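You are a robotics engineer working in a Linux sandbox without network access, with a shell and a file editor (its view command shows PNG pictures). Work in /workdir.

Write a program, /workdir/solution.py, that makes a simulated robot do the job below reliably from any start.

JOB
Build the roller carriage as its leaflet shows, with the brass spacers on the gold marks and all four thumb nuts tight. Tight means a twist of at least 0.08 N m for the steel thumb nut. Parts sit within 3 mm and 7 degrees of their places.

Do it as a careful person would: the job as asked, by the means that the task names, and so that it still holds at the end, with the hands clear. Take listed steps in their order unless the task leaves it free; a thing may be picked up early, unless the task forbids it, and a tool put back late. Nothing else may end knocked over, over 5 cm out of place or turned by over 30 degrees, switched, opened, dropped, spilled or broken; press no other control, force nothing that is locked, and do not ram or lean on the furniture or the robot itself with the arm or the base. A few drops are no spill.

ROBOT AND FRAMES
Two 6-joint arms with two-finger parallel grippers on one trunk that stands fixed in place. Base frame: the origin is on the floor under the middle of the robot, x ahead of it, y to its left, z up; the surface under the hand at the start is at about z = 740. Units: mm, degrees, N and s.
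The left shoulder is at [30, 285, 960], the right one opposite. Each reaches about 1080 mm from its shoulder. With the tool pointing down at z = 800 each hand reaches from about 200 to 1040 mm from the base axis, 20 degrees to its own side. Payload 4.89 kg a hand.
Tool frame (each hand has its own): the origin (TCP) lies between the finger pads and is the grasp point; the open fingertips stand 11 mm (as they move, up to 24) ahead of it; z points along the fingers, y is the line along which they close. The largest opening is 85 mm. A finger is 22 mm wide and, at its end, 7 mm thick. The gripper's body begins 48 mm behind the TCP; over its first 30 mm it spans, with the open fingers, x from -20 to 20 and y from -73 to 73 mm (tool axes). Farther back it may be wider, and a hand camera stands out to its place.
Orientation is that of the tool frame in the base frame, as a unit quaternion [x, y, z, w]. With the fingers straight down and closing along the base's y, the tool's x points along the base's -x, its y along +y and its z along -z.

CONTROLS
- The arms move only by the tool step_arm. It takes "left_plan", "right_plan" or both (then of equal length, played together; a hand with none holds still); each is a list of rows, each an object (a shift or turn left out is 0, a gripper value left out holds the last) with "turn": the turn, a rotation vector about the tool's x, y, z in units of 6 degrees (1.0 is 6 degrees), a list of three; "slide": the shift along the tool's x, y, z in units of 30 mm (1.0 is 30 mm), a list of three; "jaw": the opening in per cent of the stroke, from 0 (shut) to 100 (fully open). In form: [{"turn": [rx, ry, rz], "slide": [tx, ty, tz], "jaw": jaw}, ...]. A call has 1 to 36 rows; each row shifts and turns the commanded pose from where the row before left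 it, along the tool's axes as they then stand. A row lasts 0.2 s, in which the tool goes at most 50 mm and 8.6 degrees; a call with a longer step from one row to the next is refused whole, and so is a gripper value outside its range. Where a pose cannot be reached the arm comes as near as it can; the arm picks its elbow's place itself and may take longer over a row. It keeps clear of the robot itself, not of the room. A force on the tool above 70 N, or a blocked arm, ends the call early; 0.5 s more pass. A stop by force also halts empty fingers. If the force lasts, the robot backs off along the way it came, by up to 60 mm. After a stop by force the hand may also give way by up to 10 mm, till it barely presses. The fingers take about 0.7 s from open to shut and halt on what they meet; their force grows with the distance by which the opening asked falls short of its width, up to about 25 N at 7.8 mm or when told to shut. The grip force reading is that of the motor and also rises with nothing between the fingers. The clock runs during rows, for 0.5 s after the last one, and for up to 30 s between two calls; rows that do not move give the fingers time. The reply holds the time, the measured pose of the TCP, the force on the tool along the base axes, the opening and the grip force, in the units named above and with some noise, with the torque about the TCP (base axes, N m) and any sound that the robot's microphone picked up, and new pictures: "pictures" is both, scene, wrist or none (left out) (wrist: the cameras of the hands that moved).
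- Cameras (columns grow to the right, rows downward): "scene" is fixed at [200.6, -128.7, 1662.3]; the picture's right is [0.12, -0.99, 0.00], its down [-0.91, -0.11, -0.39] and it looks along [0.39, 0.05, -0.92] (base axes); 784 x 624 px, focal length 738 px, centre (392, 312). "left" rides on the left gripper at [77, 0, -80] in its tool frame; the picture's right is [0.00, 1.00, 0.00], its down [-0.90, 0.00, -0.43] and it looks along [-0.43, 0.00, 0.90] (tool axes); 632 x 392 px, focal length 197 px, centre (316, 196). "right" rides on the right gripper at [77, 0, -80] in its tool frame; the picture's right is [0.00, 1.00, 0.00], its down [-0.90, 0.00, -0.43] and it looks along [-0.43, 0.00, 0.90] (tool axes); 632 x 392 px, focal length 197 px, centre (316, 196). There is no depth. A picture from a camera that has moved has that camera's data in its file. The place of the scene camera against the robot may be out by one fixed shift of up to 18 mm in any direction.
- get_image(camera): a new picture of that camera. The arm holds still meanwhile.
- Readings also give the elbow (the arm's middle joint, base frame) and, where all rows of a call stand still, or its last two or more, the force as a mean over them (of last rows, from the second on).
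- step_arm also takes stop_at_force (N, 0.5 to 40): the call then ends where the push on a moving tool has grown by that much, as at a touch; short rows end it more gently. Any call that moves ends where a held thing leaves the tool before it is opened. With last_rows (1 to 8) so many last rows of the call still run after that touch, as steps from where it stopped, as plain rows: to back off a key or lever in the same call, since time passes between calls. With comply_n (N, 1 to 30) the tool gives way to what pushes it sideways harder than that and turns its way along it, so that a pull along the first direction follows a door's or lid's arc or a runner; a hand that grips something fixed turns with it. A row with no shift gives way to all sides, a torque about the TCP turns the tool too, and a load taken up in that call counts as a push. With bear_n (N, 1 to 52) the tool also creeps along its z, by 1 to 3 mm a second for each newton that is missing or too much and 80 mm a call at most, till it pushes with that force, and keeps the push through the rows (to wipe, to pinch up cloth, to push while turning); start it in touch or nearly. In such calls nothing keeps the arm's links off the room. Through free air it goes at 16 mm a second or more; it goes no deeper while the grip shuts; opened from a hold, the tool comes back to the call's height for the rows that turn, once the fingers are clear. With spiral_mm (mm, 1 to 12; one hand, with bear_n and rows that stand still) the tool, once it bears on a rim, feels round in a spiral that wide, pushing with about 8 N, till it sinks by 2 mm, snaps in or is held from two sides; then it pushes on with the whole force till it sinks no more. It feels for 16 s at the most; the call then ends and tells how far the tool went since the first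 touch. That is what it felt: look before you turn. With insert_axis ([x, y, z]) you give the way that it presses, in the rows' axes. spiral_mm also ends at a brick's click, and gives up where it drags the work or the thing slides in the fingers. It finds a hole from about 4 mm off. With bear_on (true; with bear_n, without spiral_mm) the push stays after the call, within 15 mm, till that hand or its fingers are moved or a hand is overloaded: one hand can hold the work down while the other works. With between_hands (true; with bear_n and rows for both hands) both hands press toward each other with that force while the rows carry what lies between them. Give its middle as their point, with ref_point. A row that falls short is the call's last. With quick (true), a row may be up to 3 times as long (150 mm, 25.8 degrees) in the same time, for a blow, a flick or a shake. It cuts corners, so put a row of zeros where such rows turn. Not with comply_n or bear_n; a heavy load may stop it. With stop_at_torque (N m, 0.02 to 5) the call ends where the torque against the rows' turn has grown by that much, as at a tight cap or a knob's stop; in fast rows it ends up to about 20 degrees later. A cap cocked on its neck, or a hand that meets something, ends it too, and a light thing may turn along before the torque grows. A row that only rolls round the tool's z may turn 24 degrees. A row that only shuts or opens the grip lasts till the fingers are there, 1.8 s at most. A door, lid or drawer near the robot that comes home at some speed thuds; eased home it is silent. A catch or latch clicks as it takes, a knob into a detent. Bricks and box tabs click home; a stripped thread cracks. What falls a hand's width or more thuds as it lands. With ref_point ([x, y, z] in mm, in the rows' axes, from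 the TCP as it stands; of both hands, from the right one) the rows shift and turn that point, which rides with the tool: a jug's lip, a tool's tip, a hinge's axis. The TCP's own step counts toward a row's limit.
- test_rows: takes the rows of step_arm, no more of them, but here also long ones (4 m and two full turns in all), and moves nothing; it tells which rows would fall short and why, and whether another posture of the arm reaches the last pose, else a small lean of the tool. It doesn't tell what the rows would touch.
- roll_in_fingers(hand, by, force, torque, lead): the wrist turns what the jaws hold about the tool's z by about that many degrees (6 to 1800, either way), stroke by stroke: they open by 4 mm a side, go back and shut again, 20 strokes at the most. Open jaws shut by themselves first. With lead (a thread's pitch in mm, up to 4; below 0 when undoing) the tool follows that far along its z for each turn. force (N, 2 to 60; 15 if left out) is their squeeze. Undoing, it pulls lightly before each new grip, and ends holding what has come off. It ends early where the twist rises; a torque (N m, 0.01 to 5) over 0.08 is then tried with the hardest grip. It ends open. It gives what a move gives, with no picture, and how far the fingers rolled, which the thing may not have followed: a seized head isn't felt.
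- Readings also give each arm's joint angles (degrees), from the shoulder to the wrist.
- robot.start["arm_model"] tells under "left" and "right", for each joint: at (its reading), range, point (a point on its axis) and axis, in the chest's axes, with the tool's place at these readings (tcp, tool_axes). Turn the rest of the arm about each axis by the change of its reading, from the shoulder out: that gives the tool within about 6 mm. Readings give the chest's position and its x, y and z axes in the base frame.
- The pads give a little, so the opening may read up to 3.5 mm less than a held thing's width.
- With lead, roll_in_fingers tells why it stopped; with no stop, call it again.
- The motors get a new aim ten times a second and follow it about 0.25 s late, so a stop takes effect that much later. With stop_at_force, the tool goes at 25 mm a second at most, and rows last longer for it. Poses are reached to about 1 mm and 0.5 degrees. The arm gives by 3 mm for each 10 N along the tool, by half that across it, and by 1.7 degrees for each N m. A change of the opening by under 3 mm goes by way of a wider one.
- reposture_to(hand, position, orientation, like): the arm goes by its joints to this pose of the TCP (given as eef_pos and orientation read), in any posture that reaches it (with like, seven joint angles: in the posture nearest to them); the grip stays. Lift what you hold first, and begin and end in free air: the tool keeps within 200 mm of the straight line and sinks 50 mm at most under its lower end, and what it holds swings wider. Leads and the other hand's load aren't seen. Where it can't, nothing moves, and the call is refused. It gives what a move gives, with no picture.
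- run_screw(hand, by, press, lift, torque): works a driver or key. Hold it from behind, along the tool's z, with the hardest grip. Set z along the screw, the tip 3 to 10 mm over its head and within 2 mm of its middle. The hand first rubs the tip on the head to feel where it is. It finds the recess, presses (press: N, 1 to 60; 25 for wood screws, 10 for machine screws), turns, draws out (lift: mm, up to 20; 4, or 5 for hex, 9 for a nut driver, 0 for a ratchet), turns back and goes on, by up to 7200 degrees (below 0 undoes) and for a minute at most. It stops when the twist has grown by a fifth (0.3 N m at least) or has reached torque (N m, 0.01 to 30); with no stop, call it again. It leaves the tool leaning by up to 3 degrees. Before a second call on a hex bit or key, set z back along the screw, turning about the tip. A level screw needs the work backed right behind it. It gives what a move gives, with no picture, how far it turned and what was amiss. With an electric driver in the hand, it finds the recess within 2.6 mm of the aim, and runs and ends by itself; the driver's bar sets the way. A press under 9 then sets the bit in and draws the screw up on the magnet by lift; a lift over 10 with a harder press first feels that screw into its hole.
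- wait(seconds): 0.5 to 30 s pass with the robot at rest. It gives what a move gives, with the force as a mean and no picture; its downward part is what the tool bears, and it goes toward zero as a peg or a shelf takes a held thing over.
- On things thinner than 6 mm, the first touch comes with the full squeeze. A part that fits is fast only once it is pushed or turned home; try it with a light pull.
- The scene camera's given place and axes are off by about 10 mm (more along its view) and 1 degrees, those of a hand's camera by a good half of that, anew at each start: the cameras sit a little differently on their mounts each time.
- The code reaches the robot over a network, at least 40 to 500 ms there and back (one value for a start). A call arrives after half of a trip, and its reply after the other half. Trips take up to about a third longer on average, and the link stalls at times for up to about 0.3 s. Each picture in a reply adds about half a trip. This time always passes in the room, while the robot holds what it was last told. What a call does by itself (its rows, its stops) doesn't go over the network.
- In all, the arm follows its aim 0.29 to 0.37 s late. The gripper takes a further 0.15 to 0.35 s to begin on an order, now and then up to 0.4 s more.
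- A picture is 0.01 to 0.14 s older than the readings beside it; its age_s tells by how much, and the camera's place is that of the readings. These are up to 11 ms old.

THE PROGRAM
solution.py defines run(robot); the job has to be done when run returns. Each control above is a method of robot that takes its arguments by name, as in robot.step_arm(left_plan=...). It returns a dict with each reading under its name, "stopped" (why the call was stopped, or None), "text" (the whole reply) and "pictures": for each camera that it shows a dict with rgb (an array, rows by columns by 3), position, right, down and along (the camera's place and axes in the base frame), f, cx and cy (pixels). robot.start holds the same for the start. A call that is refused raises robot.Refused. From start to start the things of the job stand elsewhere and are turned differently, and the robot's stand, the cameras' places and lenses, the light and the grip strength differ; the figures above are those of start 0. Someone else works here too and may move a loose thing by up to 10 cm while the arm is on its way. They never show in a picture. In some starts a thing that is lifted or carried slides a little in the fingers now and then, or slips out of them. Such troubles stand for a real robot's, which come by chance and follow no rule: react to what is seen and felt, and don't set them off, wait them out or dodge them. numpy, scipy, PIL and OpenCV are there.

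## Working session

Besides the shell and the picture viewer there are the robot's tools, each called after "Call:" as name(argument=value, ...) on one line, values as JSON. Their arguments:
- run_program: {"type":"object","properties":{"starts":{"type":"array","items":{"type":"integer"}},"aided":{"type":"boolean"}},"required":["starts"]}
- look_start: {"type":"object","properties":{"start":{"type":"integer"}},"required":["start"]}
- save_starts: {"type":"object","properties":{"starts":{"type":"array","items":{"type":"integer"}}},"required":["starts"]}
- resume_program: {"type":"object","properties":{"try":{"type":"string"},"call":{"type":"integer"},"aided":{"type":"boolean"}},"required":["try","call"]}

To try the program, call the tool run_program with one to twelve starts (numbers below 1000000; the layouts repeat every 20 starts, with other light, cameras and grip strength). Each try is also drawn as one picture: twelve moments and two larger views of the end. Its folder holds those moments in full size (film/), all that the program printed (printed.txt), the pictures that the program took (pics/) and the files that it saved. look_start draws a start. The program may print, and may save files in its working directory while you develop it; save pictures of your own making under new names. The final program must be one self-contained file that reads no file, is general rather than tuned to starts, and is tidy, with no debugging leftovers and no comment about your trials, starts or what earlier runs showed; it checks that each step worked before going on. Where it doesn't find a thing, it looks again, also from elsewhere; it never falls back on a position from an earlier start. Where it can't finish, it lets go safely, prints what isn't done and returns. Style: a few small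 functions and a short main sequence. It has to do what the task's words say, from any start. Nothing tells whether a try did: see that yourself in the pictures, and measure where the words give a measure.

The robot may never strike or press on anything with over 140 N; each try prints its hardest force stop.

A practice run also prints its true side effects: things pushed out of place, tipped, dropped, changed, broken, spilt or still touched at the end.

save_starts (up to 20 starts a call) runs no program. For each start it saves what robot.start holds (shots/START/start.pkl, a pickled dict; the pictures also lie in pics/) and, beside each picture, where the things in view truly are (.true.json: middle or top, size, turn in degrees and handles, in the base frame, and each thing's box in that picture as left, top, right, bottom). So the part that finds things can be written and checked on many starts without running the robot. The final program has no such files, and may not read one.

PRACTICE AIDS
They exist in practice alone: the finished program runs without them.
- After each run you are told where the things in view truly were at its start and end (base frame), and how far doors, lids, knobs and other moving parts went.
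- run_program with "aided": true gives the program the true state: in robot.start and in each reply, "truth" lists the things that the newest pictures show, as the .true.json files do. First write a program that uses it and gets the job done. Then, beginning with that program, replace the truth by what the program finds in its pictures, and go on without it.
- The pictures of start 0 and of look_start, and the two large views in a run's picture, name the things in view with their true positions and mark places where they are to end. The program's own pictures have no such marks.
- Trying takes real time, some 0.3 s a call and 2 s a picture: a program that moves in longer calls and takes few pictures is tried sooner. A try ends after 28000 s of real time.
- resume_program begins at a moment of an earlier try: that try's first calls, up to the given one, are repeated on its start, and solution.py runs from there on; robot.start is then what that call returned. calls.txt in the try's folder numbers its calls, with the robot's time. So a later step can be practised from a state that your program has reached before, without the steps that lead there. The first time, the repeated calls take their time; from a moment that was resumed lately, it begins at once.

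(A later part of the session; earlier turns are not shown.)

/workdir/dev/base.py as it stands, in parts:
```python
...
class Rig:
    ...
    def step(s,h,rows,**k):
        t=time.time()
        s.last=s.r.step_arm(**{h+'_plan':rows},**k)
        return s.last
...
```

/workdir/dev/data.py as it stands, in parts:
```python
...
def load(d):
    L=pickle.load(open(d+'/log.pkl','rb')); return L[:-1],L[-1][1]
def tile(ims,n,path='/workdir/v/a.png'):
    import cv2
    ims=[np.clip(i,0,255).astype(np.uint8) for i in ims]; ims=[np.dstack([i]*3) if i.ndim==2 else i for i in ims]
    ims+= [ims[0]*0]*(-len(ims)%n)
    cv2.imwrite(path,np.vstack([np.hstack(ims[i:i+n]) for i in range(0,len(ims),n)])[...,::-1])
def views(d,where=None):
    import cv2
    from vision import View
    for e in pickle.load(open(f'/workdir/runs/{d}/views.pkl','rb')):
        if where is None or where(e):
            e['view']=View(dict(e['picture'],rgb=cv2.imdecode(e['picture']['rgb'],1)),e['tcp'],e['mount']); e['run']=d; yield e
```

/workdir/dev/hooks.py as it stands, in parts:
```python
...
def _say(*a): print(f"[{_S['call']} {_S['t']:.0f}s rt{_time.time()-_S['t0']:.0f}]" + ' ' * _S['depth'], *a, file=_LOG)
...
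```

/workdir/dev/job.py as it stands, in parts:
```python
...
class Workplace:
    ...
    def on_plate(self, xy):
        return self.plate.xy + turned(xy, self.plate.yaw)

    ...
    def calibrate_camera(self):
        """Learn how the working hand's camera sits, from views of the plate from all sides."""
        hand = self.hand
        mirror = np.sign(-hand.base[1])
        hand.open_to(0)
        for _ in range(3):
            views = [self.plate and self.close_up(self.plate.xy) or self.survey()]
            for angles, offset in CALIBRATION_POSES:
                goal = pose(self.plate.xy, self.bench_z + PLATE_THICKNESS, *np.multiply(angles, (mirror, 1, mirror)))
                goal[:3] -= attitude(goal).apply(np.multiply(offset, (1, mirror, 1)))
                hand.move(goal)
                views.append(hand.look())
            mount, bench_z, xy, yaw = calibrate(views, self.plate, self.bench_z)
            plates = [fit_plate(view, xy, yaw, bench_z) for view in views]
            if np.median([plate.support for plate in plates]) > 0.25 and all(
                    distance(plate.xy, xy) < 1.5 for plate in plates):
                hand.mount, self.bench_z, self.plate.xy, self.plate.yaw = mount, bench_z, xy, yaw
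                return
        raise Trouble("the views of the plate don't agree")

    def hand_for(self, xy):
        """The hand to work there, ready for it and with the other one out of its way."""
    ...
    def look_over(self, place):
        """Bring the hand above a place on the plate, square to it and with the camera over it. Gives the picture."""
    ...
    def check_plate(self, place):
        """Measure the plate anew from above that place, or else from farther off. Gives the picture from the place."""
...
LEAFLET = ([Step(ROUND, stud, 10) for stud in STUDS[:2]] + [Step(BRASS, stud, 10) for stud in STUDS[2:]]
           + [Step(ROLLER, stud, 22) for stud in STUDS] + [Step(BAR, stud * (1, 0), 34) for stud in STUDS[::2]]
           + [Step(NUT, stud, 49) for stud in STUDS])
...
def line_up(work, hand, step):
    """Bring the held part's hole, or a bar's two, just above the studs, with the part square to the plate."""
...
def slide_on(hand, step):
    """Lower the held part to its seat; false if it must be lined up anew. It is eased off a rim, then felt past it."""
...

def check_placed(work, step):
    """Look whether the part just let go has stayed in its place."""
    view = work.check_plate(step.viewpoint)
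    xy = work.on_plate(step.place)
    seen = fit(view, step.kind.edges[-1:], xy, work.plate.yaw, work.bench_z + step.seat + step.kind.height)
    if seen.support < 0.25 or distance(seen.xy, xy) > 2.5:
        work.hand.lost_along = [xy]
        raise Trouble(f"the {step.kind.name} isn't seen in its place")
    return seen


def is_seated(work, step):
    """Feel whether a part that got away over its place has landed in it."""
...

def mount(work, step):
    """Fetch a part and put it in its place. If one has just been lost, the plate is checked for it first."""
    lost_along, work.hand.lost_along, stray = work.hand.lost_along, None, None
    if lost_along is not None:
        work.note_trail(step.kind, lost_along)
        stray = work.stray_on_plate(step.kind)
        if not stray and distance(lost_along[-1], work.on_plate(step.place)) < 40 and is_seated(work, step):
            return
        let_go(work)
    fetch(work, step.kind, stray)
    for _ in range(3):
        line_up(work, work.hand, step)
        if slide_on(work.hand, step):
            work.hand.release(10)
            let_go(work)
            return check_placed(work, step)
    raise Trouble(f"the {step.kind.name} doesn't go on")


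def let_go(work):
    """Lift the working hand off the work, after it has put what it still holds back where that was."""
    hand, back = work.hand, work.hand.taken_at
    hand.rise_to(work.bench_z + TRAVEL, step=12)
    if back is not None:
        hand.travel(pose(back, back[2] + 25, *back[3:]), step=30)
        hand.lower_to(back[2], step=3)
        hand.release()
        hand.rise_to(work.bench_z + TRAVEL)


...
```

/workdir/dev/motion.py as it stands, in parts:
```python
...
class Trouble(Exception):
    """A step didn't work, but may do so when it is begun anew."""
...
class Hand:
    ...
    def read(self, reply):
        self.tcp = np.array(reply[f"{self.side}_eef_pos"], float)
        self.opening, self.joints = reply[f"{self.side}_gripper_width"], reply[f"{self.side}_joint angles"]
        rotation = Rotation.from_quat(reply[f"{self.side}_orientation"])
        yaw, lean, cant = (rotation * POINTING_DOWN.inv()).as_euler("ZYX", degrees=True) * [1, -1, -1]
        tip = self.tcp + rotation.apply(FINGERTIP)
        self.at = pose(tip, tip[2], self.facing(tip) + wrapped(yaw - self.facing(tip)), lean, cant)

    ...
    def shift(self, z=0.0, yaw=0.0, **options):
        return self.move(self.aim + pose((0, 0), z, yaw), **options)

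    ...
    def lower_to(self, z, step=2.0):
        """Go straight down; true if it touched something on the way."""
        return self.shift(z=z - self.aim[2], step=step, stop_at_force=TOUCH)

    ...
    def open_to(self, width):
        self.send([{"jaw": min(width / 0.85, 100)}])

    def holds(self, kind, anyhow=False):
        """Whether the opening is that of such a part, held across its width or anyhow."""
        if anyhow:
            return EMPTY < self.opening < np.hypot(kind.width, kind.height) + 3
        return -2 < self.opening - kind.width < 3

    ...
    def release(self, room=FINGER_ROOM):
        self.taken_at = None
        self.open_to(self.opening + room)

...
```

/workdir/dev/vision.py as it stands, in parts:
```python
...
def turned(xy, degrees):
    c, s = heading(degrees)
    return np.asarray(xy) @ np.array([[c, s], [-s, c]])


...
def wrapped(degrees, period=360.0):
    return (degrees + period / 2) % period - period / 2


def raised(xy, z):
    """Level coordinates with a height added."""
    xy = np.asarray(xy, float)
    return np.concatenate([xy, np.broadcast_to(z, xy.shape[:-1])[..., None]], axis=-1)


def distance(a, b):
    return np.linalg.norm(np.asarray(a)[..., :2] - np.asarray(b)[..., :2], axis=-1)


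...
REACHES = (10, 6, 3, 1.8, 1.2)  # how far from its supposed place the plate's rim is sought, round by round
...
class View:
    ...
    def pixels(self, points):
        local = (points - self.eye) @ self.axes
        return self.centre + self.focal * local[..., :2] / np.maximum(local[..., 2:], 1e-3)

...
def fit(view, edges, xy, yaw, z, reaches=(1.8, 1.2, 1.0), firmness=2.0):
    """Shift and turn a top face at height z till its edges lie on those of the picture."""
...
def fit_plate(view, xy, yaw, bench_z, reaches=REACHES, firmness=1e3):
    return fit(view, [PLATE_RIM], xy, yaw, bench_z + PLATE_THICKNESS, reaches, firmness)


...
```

```bash
cd /workdir; cat dev/build.py; cat dev/data.py; cat dev/t13.py; python3 dev/t13.py 029
```

```text
"""usage: build.py [extra dev files...]; without any it writes the clean final file"""
import sys,re
D='/workdir/dev/'
text=''
for n in ['vision','motion','job']:
    text+=re.sub(r'\Afrom \w+ import \*\n','\n',open(D+n+'.py').read())
for n in sys.argv[1:]: text+=open(D+n+'.py').read()
import symtable,builtins
env={'__name__':'__main__'}; import os,tempfile; os.chdir(tempfile.mkdtemp()); exec(compile(text,'solution.py','exec'),env)
def walk(t):
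    for y in t.get_symbols():
        if y.is_global() and y.is_referenced(): yield y.get_name()
    for c in t.get_children(): yield from walk(c)
top=symtable.symtable(text,"s","exec"); used=set(walk(top)); missing=[n for c in top.get_children() for n in walk(c) if n not in env and not hasattr(builtins,n)]
assert not missing, missing
print('unused:',[n for n in env if n not in used and not n.startswith('_') and n!='run'])
open('/workdir/solution.py','w').write(text); print(len(text.splitlines()),'lines')
import pickle,glob,numpy as np,re
RUNS=sorted(glob.glob('/workdir/runs/00[89]_start*'),key=lambda s:int(s.split('start')[1]))
def load(d):
    L=pickle.load(open(d+'/log.pkl','rb')); return L[:-1],L[-1][1]
def tile(ims,n,path='/workdir/v/a.png'):
    import cv2
    ims=[np.clip(i,0,255).astype(np.uint8) for i in ims]; ims=[np.dstack([i]*3) if i.ndim==2 else i for i in ims]
    ims+= [ims[0]*0]*(-len(ims)%n)
    cv2.imwrite(path,np.vstack([np.hstack(ims[i:i+n]) for i in range(0,len(ims),n)])[...,::-1])
def views(d,where=None):
    import cv2
    from vision import View
    for e in pickle.load(open(f'/workdir/runs/{d}/views.pkl','rb')):
        if where is None or where(e):
            e['view']=View(dict(e['picture'],rgb=cv2.imdecode(e['picture']['rgb'],1)),e['tcp'],e['mount']); e['run']=d; yield e
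import re,glob,numpy as np,ast
# in-hand offsets: truth minus fingertips, at the lift, and before the descent; and insertion effort
for f in sorted(glob.glob('/workdir/runs/%s_*/log.txt' % __import__('sys').argv[1])):
    L=open(f).read().split('\n'); out=[]; eff=[]; at=None; off=[]; inside=False
    for l in L:
        m=re.search(r' at \[([^\]]*)\].* w ([\d.]+)',l)
        if m: at=np.array(m[1].split(),float); w=float(m[2])
        if '> pick' in l: off=[]
        if ' T [' in l and at[2]>805 and w>10:
            for t in ast.literal_eval(l[l.index(' T [')+3:]):
                if abs(t[1][2]-at[2]-5)<9 and 'plate' not in t[0]:
                    d=np.array(t[1])-at[:3]; a=np.radians(at[3]); off.append((round(d[0]*np.cos(a)+d[1]*np.sin(a)),round(d[2]),t[3]))
        if '> slide_on' in l:
            eff.append(''); inside=True
            if off and (max(abs(o[0]) for o in off)>2 or max(abs(o[1]-4.5) for o in off)>3.6 or max(o[2]%180 for o in off)>1): out.append((l.split()[0][1:],l.split('@')[0].split()[-1],off))
        if '< slide_on' in l or '! slide' in l: inside=False
        if inside and 'stop_at_force' in l: eff[-1]+='.'
        if inside and 'spiral' in l: eff[-1]+='S'
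    print(f.split('/')[-2],' '.join(eff)); 
    for o in out: print('    ',str(o).replace(' ',''))
029_start209 .. . .. . . . . . . . . . . .
     ('207','bar',[(3,2,0),(4,2,0),(4,2,0),(4,2,0)])
029_start27 . . . . . . . . . . . . . .
     ('111','spacer',[(5,5,0),(5,5,0),(4,5,0),(5,5,0)])
029_start41 . . .. . .. . .. . . . . . . .
029_start50 ....S . ....S . . . . . . . .. . . ....S
```

```bash
cd /workdir; cat dev/hooks.py; cat dev/x_notight.py; python3 - <<'E'
import sys; sys.path.insert(0,'dev')
import pickle
L=pickle.load(open('runs/029_start41/views.pkl','rb'))
print(len(L)); print({k:(v if k not in('picture',) else '...') for k,v in L[15].items()})
E
```

```text
# ================================================================ DEV HOOKS
import pickle as _pk, time as _time, traceback as _tb
np.set_printoptions(suppress=True, precision=2, linewidth=200)
KINDS = (ROUND, BRASS, ROLLER, BAR, NUT)
_LOG = open('log.txt', 'w', buffering=1); _VIEWS = []; _S = dict(call=0, t=0, truth=[], t0=_time.time(), depth=0, work=None)
def _say(*a): print(f"[{_S['call']} {_S['t']:.0f}s rt{_time.time()-_S['t0']:.0f}]" + ' ' * _S['depth'], *a, file=_LOG)
def _short(x):
    if isinstance(x, Sighting): return f"<{x.kind.name + '*' * x.turns + '~' * x.awry if x.kind else ''} {x.xy} yaw {x.yaw:.1f} sup {x.support:.2f} gr {x.growth}{' on %d' % x.ground if x.awry else ''}>"
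    if isinstance(x, Kind): return x.name
    if isinstance(x, Step): return f"{x.kind.name}@{x.place}"
    if isinstance(x, (Workplace, View, Edge)): return ''
    if isinstance(x, Hand): return x.side
    if isinstance(x, (list, tuple)): return '[' + ' '.join(_short(i) for i in x) + ']'
    if isinstance(x, float): return f'{x:.2f}'
    return str(x)
_SEEN = []
def _news(t):
    key = (t['name'], *np.round(np.array(t['centre']) / 5), t.get('tilt'))
    new = key not in _SEEN and t.get('tilt', 0) > 3; _SEEN.append(key)
    if new: _say('    NEW', t)
    return new
_send = Hand.send
_settle = Hand.settle
def _logged_settle(self):
    before = self.at - self.aim; _settle(self); _S['call'] += 1; _say('  . settle', before, self.at - self.aim)
Hand.settle = _logged_settle
_read = Hand.read
def _logged_read(self, r): _S['reply'] = r; _read(self, r)
Hand.read = _logged_read
def _logged_send(self, rows, goal=None, **o):
    g = self.aim if goal is None else goal
    try: return _send(self, rows, goal, **o)
    finally:
        _log_send(self, rows, o)
        if not _S['reply']['stopped'] and np.linalg.norm((g - self.at)[:3]) > 6: _say('    ASTRAY', self.at - g)
def _log_send(self, rows, o):
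    r = _S['reply']; _S['call'] += 1; _S['t'] = r['time_s']; h = self.side
    what = f"jaw{rows[0]['jaw']*.85:.0f}" if 'jaw' in rows[0] else f'{len(rows)}r'
    _say(f"  . {h[0]} {what} {({k: v for k, v in o.items() if k != 'insert_axis'}) or ''} at {self.at} F {r[h+'_wrist_force']} Mz {r[h+'_moment'][2]} w {self.opening} g {r[h+'_finger_force']} j7 {r[h+'_joint angles'][6]}", (r['stopped'] or '')[11:110], *[l[:140] for l in r['text'].split('\n') if not l.startswith(('left_', 'right_', 'chest', 'time', 'stopped', 'picture')) and 'joints allow' not in l and 'pics/' not in l])
    if r.get('truth') and ('pictures' in o or self.taken_at is not None):
        _S['truth'] = r['truth']
        _say('    T', [(t['name'].split()[-1][:5], t['centre'], t.get('yaw'), t.get('tilt')) for t in r['truth'] if 'plate' in t['name'] or (distance(t['centre'], self.at) < 25 or _news(t)) and 'box' not in t['name'] and 'leaf' not in t['name']])
    if 'pictures' in o:
        p = r['pictures'][h]
        _VIEWS.append(dict(call=_S['call'], side=h, tcp=self.tcp, at=self.at, mount=self.mount, taken_at=self.taken_at, truth=r.get('truth'), bench_z=_S['work'].bench_z,
                           plate=_S['work'].plate and (_S['work'].plate.xy, _S['work'].plate.yaw), stack=[f.name for f in _tb.extract_stack() if not f.name.startswith('_')][-5:], step=_S.get('step'), mounted=len(_S['work'].mounted), parts=[(KINDS.index(p.kind), p.xy, p.yaw) for p in _S['work'].parts],
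                           picture=dict(p, rgb=cv2.imencode('.png', np.asarray(p['rgb']))[1])))
    return r
Hand.send = _logged_send
def _wrap(owner, name, quiet=False):
    f = owner.get(name) if isinstance(owner, dict) else getattr(owner, name, None)
    if f is None: return
    def _g(*a, **k):
        for x in a:
            if isinstance(x, Step): _S['step'] = (x.kind.name, x.place, x.seat)
            if isinstance(x, Workplace): _S['work'] = x
        if not quiet: _say('>', name, _short(a))
        _S['depth'] += 1
        try: out = f(*a, **k)
        except Exception as e: _say('!', name, repr(e)); raise
        finally: _S['depth'] -= 1
        if out is not None: _say('<', name, _short(out), _short(a[0].plate) if name == 'check_plate' else '')
        return out
    if isinstance(owner, dict): owner[name] = _g
    else: setattr(owner, name, _g)
for _n in 'mount pick line_up slide_on is_seated tighten drag_free pick_stray set_right tip_over'.split(): _wrap(globals(), _n)
for _n in 'check_placed held_part look_at calibrate find_plate grip_pose free_spot'.split(): _wrap(globals(), _n, True)
for _n in 'locate __init__'.split(): _wrap(Workplace, _n)
for _n in 'check_plate examine strays'.split(): _wrap(Workplace, _n, True)
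_run = run
def run(robot):
    try: _run(robot)
    finally: _pk.dump(_VIEWS, open('views.pkl', 'wb')); print(f"calls {_S['call']} rt {_time.time()-_S['t0']:.0f}")
def tighten(work, step): pass
71
{'call': 52, 'side': 'right', 'tcp': array([596.7,  77.7, 898.9]), 'at': array([ 5.99037003e+02,  8.00041785e+01,  8.75125451e+02,  4.27753148e+01,
        7.85565481e+00, -2.48763820e-01]), 'mount': array([ 1.78451554e+00, -3.58610985e+01, -1.13868377e+02, -1.40168891e-01,
        7.87836402e-02,  1.85571127e-01]), 'taken_at': None, 'truth': [{'name': 'black carriage plate', 'centre': [610.0, 7.0, 770.0], 'size': [116.0, 124.0, 60.0], 'yaw': -60.0, 'tilt': 0, 'foot_top_z': [740.0, 800.0]}, {'name': 'round spacer', 'centre': [520.0, -185.0, 746.0], 'size': [16.0, 16.0, 12.0], 'yaw': -1.0, 'tilt': 0, 'foot_top_z': [740.0, 752.0]}, {'name': 'white guide roller', 'centre': [410.0, -164.0, 746.0], 'size': [32.0, 32.0, 12.0], 'yaw': 90.0, 'tilt': 0, 'foot_top_z': [740.0, 752.0]}, {'name': 'round spacer', 'centre': [558.0, 16.0, 756.0], 'size': [16.0, 16.0, 12.0], 'yaw': 44.0, 'tilt': 0, 'foot_top_z': [750.0, 762.0]}, {'name': 'white guide roller', 'centre': [310.0, -46.0, 746.0], 'size': [32.0, 32.0, 12.0], 'yaw': 16.0, 'tilt': 0, 'foot_top_z': [740.0, 752.0]}, {'name': 'brass spacer', 'centre': [502.0, 57.0, 746.0], 'size': [17.0, 20.0, 12.0], 'yaw': 93.0, 'tilt': 0, 'foot_top_z': [740.0, 752.0]}, {'name': 'white guide roller', 'centre': [579.0, -277.0, 746.0], 'size': [32.0, 32.0, 12.0], 'yaw': -74.0, 'tilt': 0, 'foot_top_z': [740.0, 752.0]}, {'name': 'brass spacer', 'centre': [677.0, -105.0, 746.0], 'size': [17.0, 20.0, 12.0], 'yaw': 164.0, 'tilt': 0, 'foot_top_z': [740.0, 752.0]}, {'name': 'white guide roller', 'centre': [518.0, -80.0, 746.0], 'size': [32.0, 32.0, 12.0], 'yaw':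 -117.0, 'tilt': 0, 'foot_top_z': [740.0, 752.0]}, {'name': 'orange bridge bar', 'centre': [363.0, 35.0, 744.0], 'size': [22.0, 104.0, 9.0], 'yaw': -133.0, 'tilt': 0, 'foot_top_z': [740.0, 749.0]}, {'name': 'orange bridge bar', 'centre': [728.0, -113.0, 744.0], 'size': [22.0, 104.0, 9.0], 'yaw': 138.0, 'tilt': 0, 'foot_top_z': [740.0, 749.0]}, {'name': 'steel thumb nut', 'centre': [281.0, -1.0, 747.0], 'size': [20.0, 20.0, 14.0], 'yaw': -110.0, 'tilt': 0, 'foot_top_z': [740.0, 754.0]}, {'name': 'steel thumb nut', 'centre': [532.0, 127.0, 747.0], 'size': [20.0, 20.0, 14.0], 'yaw': 119.0, 'tilt': 0, 'foot_top_z': [740.0, 754.0]}, {'name': 'steel thumb nut', 'centre': [550.0, -144.0, 747.0], 'size': [20.0, 20.0, 14.0], 'yaw': 121.0, 'tilt': 0, 'foot_top_z': [740.0, 754.0]}, {'name': 'steel thumb nut', 'centre': [788.0, -158.0, 747.0], 'size': [20.0, 20.0, 14.0], 'yaw': 61.0, 'tilt': 0, 'foot_top_z': [740.0, 754.0]}, {'name': 'roller carriage leaflet', 'centre': [786.0, 177.0, 873.0], 'size': [420.0, 193.0, 265.0], 'yaw': -29.0, 'tilt': 0, 'foot_top_z': [740.0, 1005.0]}], 'bench_z': np.float64(740.273386095208), 'plate': (array([609.83122252,   7.17319261]), np.float64(299.9577461158272)), 'stack': ['fetch', 'locate', '<genexpr>', 'search', 'look'], 'step': ('round spacer', array([-34.,  40.]), 10), 'mounted': 1, 'parts': [(3, array([362.53032416,  34.90636466]), np.float64(46.64871481320354)), (1, array([502.72280944,  56.05818924]), np.float64(32.57019456451344)), (3, array([ 727.51528773, -113.12865522]), np.float64(137.97267297004893)), (1, array([ 676.18990441, -105.20397327]), np.float64(44.5934545570177)), (4, array([ 786.91336474, -158.19580881]), np.float64(-9.697568045224511e-13)), (4, array([532.25734896, 127.19678664]), np.float64(6.933684538032035e-12))], 'picture':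 '...'}
```

```bash
cd /workdir; cat > dev/t20.py <<'E'
import sys,glob
from job import *
from data import views,tile
pos=[];neg=[];ims=[]
for d in sorted(glob.glob('/workdir/runs/%s_*'%sys.argv[1])):
  for e in views(d.split('/')[-1],lambda e:'check_placed' in e['stack']):
    v=e['view']; bz=e['bench_z']
    p=max((fit_plate(v,*e['plate'],bz,REACHES[f:]) for f in (0,2)),key=lambda s:s.support)
    k=e['mounted']; st=LEAFLET[k]
    def test(s,edges=None):
        xy=p.xy+turned(s.place,p.yaw)
        seen=fit(v,s.kind.edges[-1:],xy,p.yaw,bz+s.seat+s.kind.height)
        return round(seen.support,2),round(float(distance(seen.xy,xy)),1),round(float(seen.growth[0]),2)
    pos.append((st.kind.name,)+test(st))
    if pos[-1][1]<0.42:
        c=v.pixels(raised(p.xy+turned(st.place,p.yaw),bz+st.seat+st.kind.height))
        ims.append(cv2.resize(cv2.getRectSubPix(v.rgb,(200,130),tuple(map(float,c))),None,fx=2,fy=2))
    for s in LEAFLET[k+1:]:
        below=[t for t in LEAFLET if t.seat<s.seat and (distance(t.place,s.place)<41)]
        if all(any(t is u for u in LEAFLET[:k+1]) for t in below):
            neg.append((s.kind.name,bool(distance(s.place,st.place)<41))+test(s))
for n in dict.fromkeys(s.kind.name for s in LEAFLET):
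    print(n,'POS',sorted(x[1:] for x in pos if x[0]==n)[:5],max(x[2] for x in pos if x[0]==n))
    for near in (True,False): print('   NEG',near,len([x for x in neg if x[0]==n and x[1]==near]),sorted((x[2:] for x in neg if x[0]==n and x[1]==near),reverse=True)[:7])
tile(ims,3)
E
python3 dev/t20.py 029 | sed 's/np.float64//g'
```

```text
round spacer POS [((0.65), 0.1, 0.38), ((0.66), 0.4, 0.2), ((0.67), 0.4, 0.31), ((0.7), 0.3, 0.17), ((0.7), 0.3, 0.35)] 0.5
   NEG True 0 []
   NEG False 4 [((0.2), 1.0, 0.43), ((0.17), 1.4, -0.27), ((0.14), 0.9, 0.01), ((0.07), 1.0, -0.05)]
brass spacer POS [((0.34), 0.2, 0.4), ((0.39), 0.2, 0.43), ((0.56), 0.3, 0.15), ((0.61), 0.6, -0.0), ((0.63), 0.2, 0.16)] 0.8
   NEG True 0 []
   NEG False 20 [((0.64), 0.5, -0.58), ((0.5), 0.7, 0.18), ((0.46), 0.7, -0.45), ((0.43), 1.4, 0.75), ((0.43), 0.9, -0.23), ((0.39), 0.5, 0.07), ((0.38), 1.8, 0.03)]
guide roller POS [((0.32), 0.3, 0.36), ((0.38), 0.5, 0.38), ((0.43), 0.7, 0.5), ((0.46), 0.3, 0.34), ((0.52), 0.2, 0.11)] 0.7
   NEG True 16 [((0.29), 0.6, 0.51), ((0.22), 0.0, -0.33), ((0.21), 0.8, 0.18), ((0.2), 1.8, 0.08), ((0.19), 0.9, 0.03), ((0.19), 0.6, -0.16), ((0.14), 0.2, -0.05)]
   NEG False 48 [((0.33), 0.7, -0.11), ((0.29), 1.4, 0.01), ((0.29), 1.3, -0.29), ((0.29), 1.2, -0.25), ((0.29), 0.7, 0.18), ((0.28), 2.0, -0.11), ((0.27), 0.9, -0.5)]
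bridge bar POS [((0.4), 0.5, 0.17), ((0.45), 0.5, 0.04), ((0.45), 0.5, 0.13), ((0.5), 0.5, 0.15), ((0.6), 0.3, -0.0)] 1.6
   NEG True 8 [((0.3), 2.2, -0.35), ((0.29), 0.9, 0.23), ((0.25), 1.0, 0.21), ((0.21), 0.7, 0.2), ((0.19), 0.4, 0.02), ((0.19), 0.0, 0.37), ((0.18), 1.3, 0.24)]
   NEG False 12 [((0.31), 0.7, 0.47), ((0.3), 1.4, -0.18), ((0.29), 0.5, 0.11), ((0.27), 1.4, -0.09), ((0.26), 2.0, 0.13), ((0.25), 2.0, -0.29), ((0.25), 1.5, -0.07)]
thumb nut POS [((0.68), 0.1, -0.05), ((0.68), 0.8, 0.1), ((0.69), 0.3, 0.12), ((0.73), 0.2, 0.07), ((0.78), 0.2, 0.13)] 0.9
   NEG True 16 [((0.28), 1.2, 0.08), ((0.26), 2.2, 0.05), ((0.26), 0.7, 0.17), ((0.25), 1.7, 0.1), ((0.22), 1.4, 0.05), ((0.21), 1.7, 0.13), ((0.21), 1.7, -0.03)]
   NEG False 32 [((0.4), 0.8, 0.13), ((0.35), 0.7, -0.15), ((0.33), 1.0, 0.58), ((0.29), 0.5, 0.05), ((0.28), 0.5, 0.83), ((0.27), 1.0, 0.24), ((0.23), 0.8, 0.07)]
```

View /workdir/v/a.png

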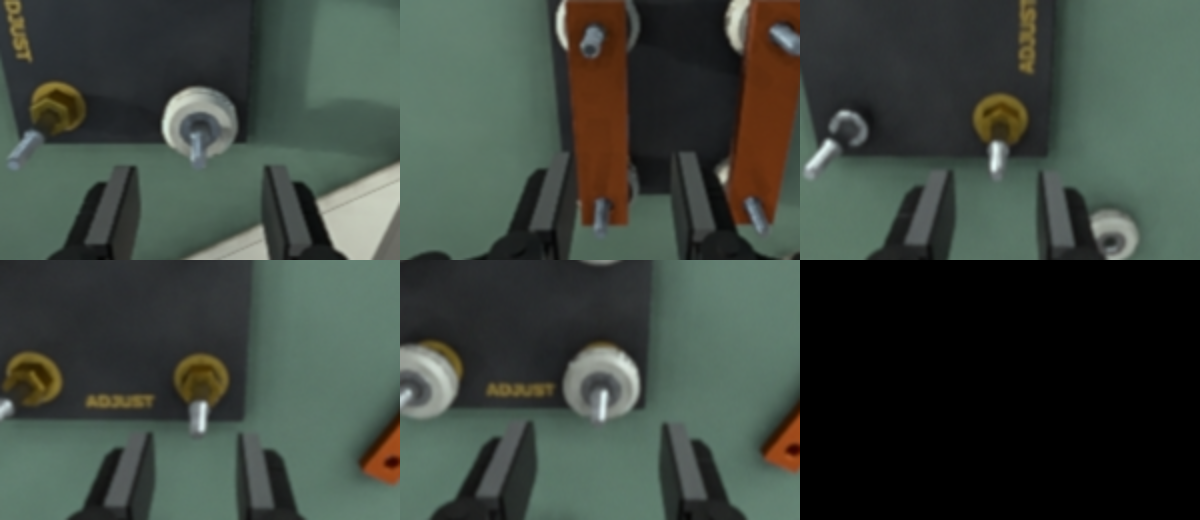

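```bash
cd /workdir; python3 - <<'E'
p='dev/job.py'; s=open(p).read()
a=s.index('def check_placed'); b=s.index('def mount')
s=s[:a]+'''def looks_seated(work, step):
    """Whether a picture shows the part in its place beyond doubt."""
    view = work.check_plate(step.viewpoint)
    xy = work.on_plate(step.place)
    seen = fit(view, step.kind.edges[-1:], xy, work.plate.yaw, work.bench_z + step.seat + step.kind.height)
    return seen.support > 0.45 and distance(seen.xy, xy) < 2.5


def feels_seated(work, step):
    """Whether the fingers find the part in its place."""
    hand = work.hand_for(work.on_plate(step.place))
    hand.open_to(step.kind.width + 10)
    work.look_over(step.place)
    if step.kind.symmetry:
        hand.shift(yaw=wrapped(work.plate.yaw + 90 - hand.aim[3], step.kind.symmetry), swing=4)
    if hand.lower_to(work.bench_z + step.seat + 3, step=3):
        return False
    hand.open_to(0)
    seated = hand.holds(step.kind)
    hand.release(10)
    return seated


def put_on(work, step):
    """Put the held part in its place and make sure that it stays there."""
    for _ in range(3):
        line_up(work, work.hand, step)
        if slide_on(work.hand, step):
            break
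    else:
        raise Trouble(f"the {step.kind.name} doesn't go on")
    work.hand.release(10)
    let_go(work)
    if not (looks_seated(work, step) or feels_seated(work, step)):
        work.hand.lost_along = [work.on_plate(step.place)]
        raise Trouble(f"the {step.kind.name} hasn't stayed in its place")


'''+s[b:]
a=s.index('    for _ in range(3):\n        line_up(work, work.hand, step)\n        if slide_on(work.hand, step):\n            work.hand.release'); b=s.index('\n\ndef let_go')
s=s[:a]+'    put_on(work, step)\n'+s[b:]
s=s.replace('and is_seated(','and feels_seated(')
open(p,'w').write(s)
p='dev/hooks.py'; s=open(p).read()
s=s.replace('is_seated','feels_seated').replace('check_placed','looks_seated'); open(p,'w').write(s)
open('dev/x_feel.py','w').write('''
_ls = looks_seated
def looks_seated(work, step): _ls(work, step); return False
''')
E
sed -n '/^def mount/,/^def let_go/p' dev/job.py; python3 dev/build.py hooks x_notight x_feel
```

```text
def mount(work, step):
    """Fetch a part and put it in its place. If one has just been lost, the plate is checked for it first."""
    lost_along, work.hand.lost_along, stray = work.hand.lost_along, None, None
    if lost_along is not None:
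        work.note_trail(step.kind, lost_along)
        stray = work.stray_on_plate(step.kind)
        if not stray and distance(lost_along[-1], work.on_plate(step.place)) < 40 and feels_seated(work, step):
            return
        let_go(work)
    fetch(work, step.kind, stray)
    put_on(work, step)


def let_go(work):
unused: []
1204 lines
```

Call:
run_program(starts=[68,71,77,70], aided=true)

```text
start 68: the program ran to its end; ended at 1030 s after 495 calls; force stops 0; side effects: none; picture: runs/030_start68/film.png
truly, at the start (base frame, mm): black carriage plate middle [565.0, 145.0, 770.0], turned 43.0 degrees; round spacer middle [712.0, 123.0, 746.0], turned -40.0 degrees; white guide roller middle [396.0, 222.0, 746.0], turned 167.0 degrees; round spacer middle [700.0, 168.0, 746.0], turned 163.0 degrees; white guide roller middle [617.0, 306.0, 746.0], turned -28.0 degrees; brass spacer middle [526.0, 369.0, 746.0], turned 85.0 degrees; white guide roller middle [827.0, 129.0, 746.0], turned 106.0 degrees; brass spacer middle [582.0, 393.0, 746.0], turned -164.0 degrees; white guide roller middle [651.0, 259.0, 746.0], turned -35.0 degrees; orange bridge bar middle [390.0, 92.0, 744.0], turned 11.0 degrees; orange bridge bar middle [572.0, -3.0, 744.0], turned -54.0 degrees; steel thumb nut middle [702.0, 31.0, 747.0], turned -153.0 degrees; steel thumb nut middle [547.0, 293.0, 747.0], turned -127.0 degrees; steel thumb nut middle [458.0, 248.0, 747.0], turned 63.0 degrees; steel thumb nut middle [611.0, -114.0, 747.0], turned -13.0 degrees; flat spares box inner wall middle [756.0, -119.0, 741.0], turned to 0.0 degrees (shut 90.0, open 0.0)
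truly, at the end (base frame, mm): black carriage plate middle [564.0, 145.0, 770.0], turned 43.0 degrees; white guide roller middle [562.0, 198.0, 768.0], turned 149.0 degrees; white guide roller middle [512.0, 151.0, 768.0], turned -153.0 degrees; brass spacer middle [616.0, 139.0, 756.0], turned 43.0 degrees; white guide roller middle [616.0, 140.0, 768.0], turned 80.0 degrees; brass spacer middle [561.0, 197.0, 756.0], turned -136.0 degrees; white guide roller middle [567.0, 93.0, 768.0], turned -62.0 degrees; orange bridge bar middle [539.0, 122.0, 778.0], turned 43.0 degrees; orange bridge bar middle [589.0, 168.0, 778.0], turned 43.0 degrees; steel thumb nut middle [561.0, 198.0, 796.0], turned -151.0 degrees; steel thumb nut middle [566.0, 93.0, 796.0], turned 125.0 degrees; steel thumb nut middle [616.0, 139.0, 796.0], turned 47.0 degrees; steel thumb nut middle [512.0, 151.0, 796.0], turned 90.0 degrees
truly, parts that move: flat spares box inner wall turns from 90 (shut) to 0 (open) degrees: 0 at the start, 0 to 0 on the way, 0 at the end
calls 495 rt 1339

start 71: the program ran to its end; ended at 897 s after 453 calls; force stops 0; side effects: none; picture: runs/030_start71/film.png
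truly, at the start (base frame, mm): black carriage plate middle [662.0, 15.0, 770.0], turned -46.0 degrees; round spacer middle [619.0, 184.0, 746.0], turned 23.0 degrees; white guide roller middle [472.0, -87.0, 746.0], turned -109.0 degrees; round spacer middle [530.0, 62.0, 746.0], turned 24.0 degrees; white guide roller middle [538.0, -57.0, 746.0], turned 21.0 degrees; brass spacer middle [936.0, -58.0, 746.0], turned 12.0 degrees; white guide roller middle [782.0, 83.0, 746.0], turned 75.0 degrees; brass spacer middle [628.0, -98.0, 746.0], turned 31.0 degrees; white guide roller middle [730.0, -111.0, 746.0], turned -82.0 degrees; orange bridge bar middle [455.0, 10.0, 744.0], turned 93.0 degrees; orange bridge bar middle [813.0, -176.0, 744.0], turned -53.0 degrees; steel thumb nut middle [736.0, -46.0, 747.0], turned -130.0 degrees; steel thumb nut middle [631.0, 129.0, 747.0], turned 85.0 degrees; steel thumb nut middle [746.0, 115.0, 747.0], turned 124.0 degrees; steel thumb nut middle [589.0, -143.0, 747.0], turned -101.0 degrees; flat spares box inner wall middle [826.0, -261.0, 741.0], turned to 0.0 degrees (shut 90.0, open 0.0)
truly, at the end (base frame, mm): black carriage plate middle [661.0, 14.0, 770.0], turned -46.0 degrees; round spacer middle [666.0, 67.0, 756.0], turned 17.0 degrees; white guide roller middle [655.0, -38.0, 768.0], turned -136.0 degrees; round spacer middle [608.0, 11.0, 756.0], turned 110.0 degrees; white guide roller middle [713.0, 18.0, 768.0], turned 26.0 degrees; brass spacer middle [713.0, 18.0, 756.0], turned 75.0 degrees; white guide roller middle [666.0, 67.0, 768.0], turned 89.0 degrees; brass spacer middle [655.0, -38.0, 756.0], turned 14.0 degrees; white guide roller middle [608.0, 11.0, 768.0], turned 31.0 degrees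; orange bridge bar middle [637.0, 39.0, 778.0], turned 134.0 degrees; orange bridge bar middle [685.0, -10.0, 778.0], turned -46.0 degrees; steel thumb nut middle [666.0, 67.0, 796.0], turned -77.0 degrees; steel thumb nut middle [656.0, -38.0, 796.0], turned 0.0 degrees; steel thumb nut middle [713.0, 18.0, 796.0], turned 125.0 degrees; steel thumb nut middle [608.0, 11.0, 796.0], turned 1.0 degrees
truly, parts that move: flat spares box inner wall turns from 90 (shut) to 0 (open) degrees: 0 at the start, 0 to 0 on the way, 0 at the end
calls 453 rt 1144

start 77: the program ran to its end; ended at 1058 s after 486 calls; force stops 0; side effects: none; picture: runs/030_start77/film.png
truly, at the start (base frame, mm): black carriage plate middle [688.0, 61.0, 770.0], turned -147.0 degrees; round spacer middle [602.0, 125.0, 746.0], turned -104.0 degrees; white guide roller middle [589.0, 367.0, 746.0], turned 64.0 degrees; round spacer middle [575.0, 171.0, 746.0], turned 150.0 degrees; white guide roller middle [469.0, 186.0, 746.0], turned 28.0 degrees; brass spacer middle [546.0, 215.0, 746.0], turned -94.0 degrees; white guide roller middle [708.0, -110.0, 746.0], turned -99.0 degrees; brass spacer middle [808.0, -50.0, 746.0], turned 137.0 degrees; white guide roller middle [754.0, -37.0, 746.0], turned -165.0 degrees; orange bridge bar middle [607.0, -46.0, 744.0], turned -91.0 degrees; orange bridge bar middle [596.0, -158.0, 744.0], turned 59.0 degrees; steel thumb nut middle [765.0, 126.0, 747.0], turned 127.0 degrees; steel thumb nut middle [602.0, 252.0, 747.0], turned -75.0 degrees; steel thumb nut middle [461.0, 71.0, 747.0], turned -164.0 degrees; steel thumb nut middle [830.0, 40.0, 747.0], turned 68.0 degrees; flat spares box right front ear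 middle [760.0, -258.0, 741.0], turned to -0.0 degrees (shut 90.0, open 0.0)
truly, at the end (base frame, mm): black carriage plate middle [687.0, 61.0, 770.0], turned -147.0 degrees; white guide roller middle [681.0, 9.0, 768.0], turned 9.0 degrees; white guide roller middle [637.0, 76.0, 768.0], turned 91.0 degrees; white guide roller middle [738.0, 46.0, 768.0], turned -95.0 degrees; white guide roller middle [694.0, 113.0, 768.0], turned -161.0 degrees; orange bridge bar middle [659.0, 43.0, 778.0], turned 34.0 degrees; orange bridge bar middle [715.0, 80.0, 778.0], turned -147.0 degrees; steel thumb nut middle [681.0, 9.0, 796.0], turned 89.0 degrees; steel thumb nut middle [694.0, 113.0, 796.0], turned -93.0 degrees; steel thumb nut middle [637.0, 76.0, 796.0], turned -91.0 degrees; steel thumb nut middle [738.0, 46.0, 796.0], turned 43.0 degrees
truly, parts that move: flat spares box right front ear turns from 90 (shut) to 0 (open) degrees: -0 at the start, -0 to -0 on the way, -0 at the end; flat spares box inner wall turns from 90 (shut) to 0 (open) degrees: 0 at the start, 0 to 0 on the way, 0 at the end; flat spares box left front ear turns from 90 (shut) to 0 (open) degrees: -0 at the start, -0 to -0 on the way, -0 at the end
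calls 486 rt 1307

start 70: the program ran to its end; ended at 741 s after 441 calls; force stops 0; side effects: none; picture: runs/030_start70/film.png
truly, at the start (base frame, mm): black carriage plate middle [586.0, 6.0, 770.0], turned 158.0 degrees; round spacer middle [611.0, 167.0, 746.0], turned -152.0 degrees; white guide roller middle [388.0, -19.0, 746.0], turned 97.0 degrees; round spacer middle [687.0, 118.0, 746.0], turned -108.0 degrees; white guide roller middle [540.0, 150.0, 746.0], turned -2.0 degrees; brass spacer middle [797.0, -67.0, 746.0], turned -54.0 degrees; white guide roller middle [704.0, -36.0, 746.0], turned 31.0 degrees; brass spacer middle [270.0, 59.0, 746.0], turned -70.0 degrees; white guide roller middle [735.0, 34.0, 746.0], turned -143.0 degrees; orange bridge bar middle [446.0, 96.0, 744.0], turned 165.0 degrees; orange bridge bar middle [485.0, -122.0, 744.0], turned -138.0 degrees; steel thumb nut middle [566.0, 212.0, 747.0], turned -53.0 degrees; steel thumb nut middle [492.0, 254.0, 747.0], turned -66.0 degrees; steel thumb nut middle [664.0, -66.0, 747.0], turned -66.0 degrees; steel thumb nut middle [403.0, 141.0, 747.0], turned 134.0 degrees; roller carriage leaflet middle [747.0, 310.0, 873.0], turned -53.0 degrees
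truly, at the end (base frame, mm): black carriage plate middle [585.0, 6.0, 770.0], turned 158.0 degrees; round spacer middle [602.0, -44.0, 756.0], turned 136.0 degrees; white guide roller middle [539.0, -18.0, 768.0], turned -155.0 degrees; round spacer middle [632.0, 31.0, 756.0], turned -79.0 degrees; white guide roller middle [602.0, -43.0, 768.0], turned -74.0 degrees; brass spacer middle [568.0, 56.0, 756.0], turned -21.0 degrees; white guide roller middle [632.0, 31.0, 768.0], turned 58.0 degrees; white guide roller middle [568.0, 56.0, 768.0], turned -105.0 degrees; orange bridge bar middle [554.0, 19.0, 778.0], turned 158.0 degrees; orange bridge bar middle [617.0, -6.0, 778.0], turned -22.0 degrees; steel thumb nut middle [632.0, 31.0, 796.0], turned -35.0 degrees; steel thumb nut middle [602.0, -43.0, 796.0], turned -148.0 degrees; steel thumb nut middle [569.0, 56.0, 796.0], turned -18.0 degrees; steel thumb nut middle [539.0, -18.0, 796.0], turned -127.0 degrees
truly, parts that move: flat spares box inner wall turns from 90 (shut) to 0 (open) degrees: 0 at the start, 0 to 0 on the way, 0 at the end; flat spares box left front ear turns from 90 (shut) to 0 (open) degrees: -0 at the start, -0 to -0 on the way, -0 at the end
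calls 441 rt 963
```

```bash
cd /workdir; grep -h "< feels_seated\|< looks_seated" runs/030*/log.txt | sed 's/.*\] *//' | sort | uniq -c; python3 dev/t13.py 030; grep -h "!" runs/030*/log.txt | head
```

```text
     56 < feels_seated True 
      8 < looks_seated False 
     48 < looks_seated True 
030_start68 . . ....S . . . . . . . ... . . .
030_start70 . . . . . . . . . . . . . .
030_start71 . . . . . . . . .. . . . . .
     ('138','spacer',[(6,1,0),(6,0,0),(7,0,0),(6,0,0)])
     ('381','nut',[(0,7,2),(0,7,2),(1,7,2),(0,7,2)])
030_start77 . . . ....S . . . . . . . . . .
     ('99','spacer',[(6,3,0),(6,4,0),(7,3,0),(6,3,0)])
     ('316','bar',[(-3,2,0),(-2,2,0),(-3,2,0),(-2,1,0)])
```

```bash
cd /workdir; cat > dev/x_slid.py <<'E'

_fetch = fetch
def fetch(work, kind, stray):
    _fetch(work, kind, stray)
    d = (-5, -3, -7, -2, -5, 3, -6, -3, -5, -2.5, -5, -2, -7, -3.5)[len(work.mounted)]
    work.hand.taken_at[2] += d; _say('INJECT', d)
E
python3 dev/build.py hooks x_notight x_slid
```

```text
unused: []
1207 lines
```

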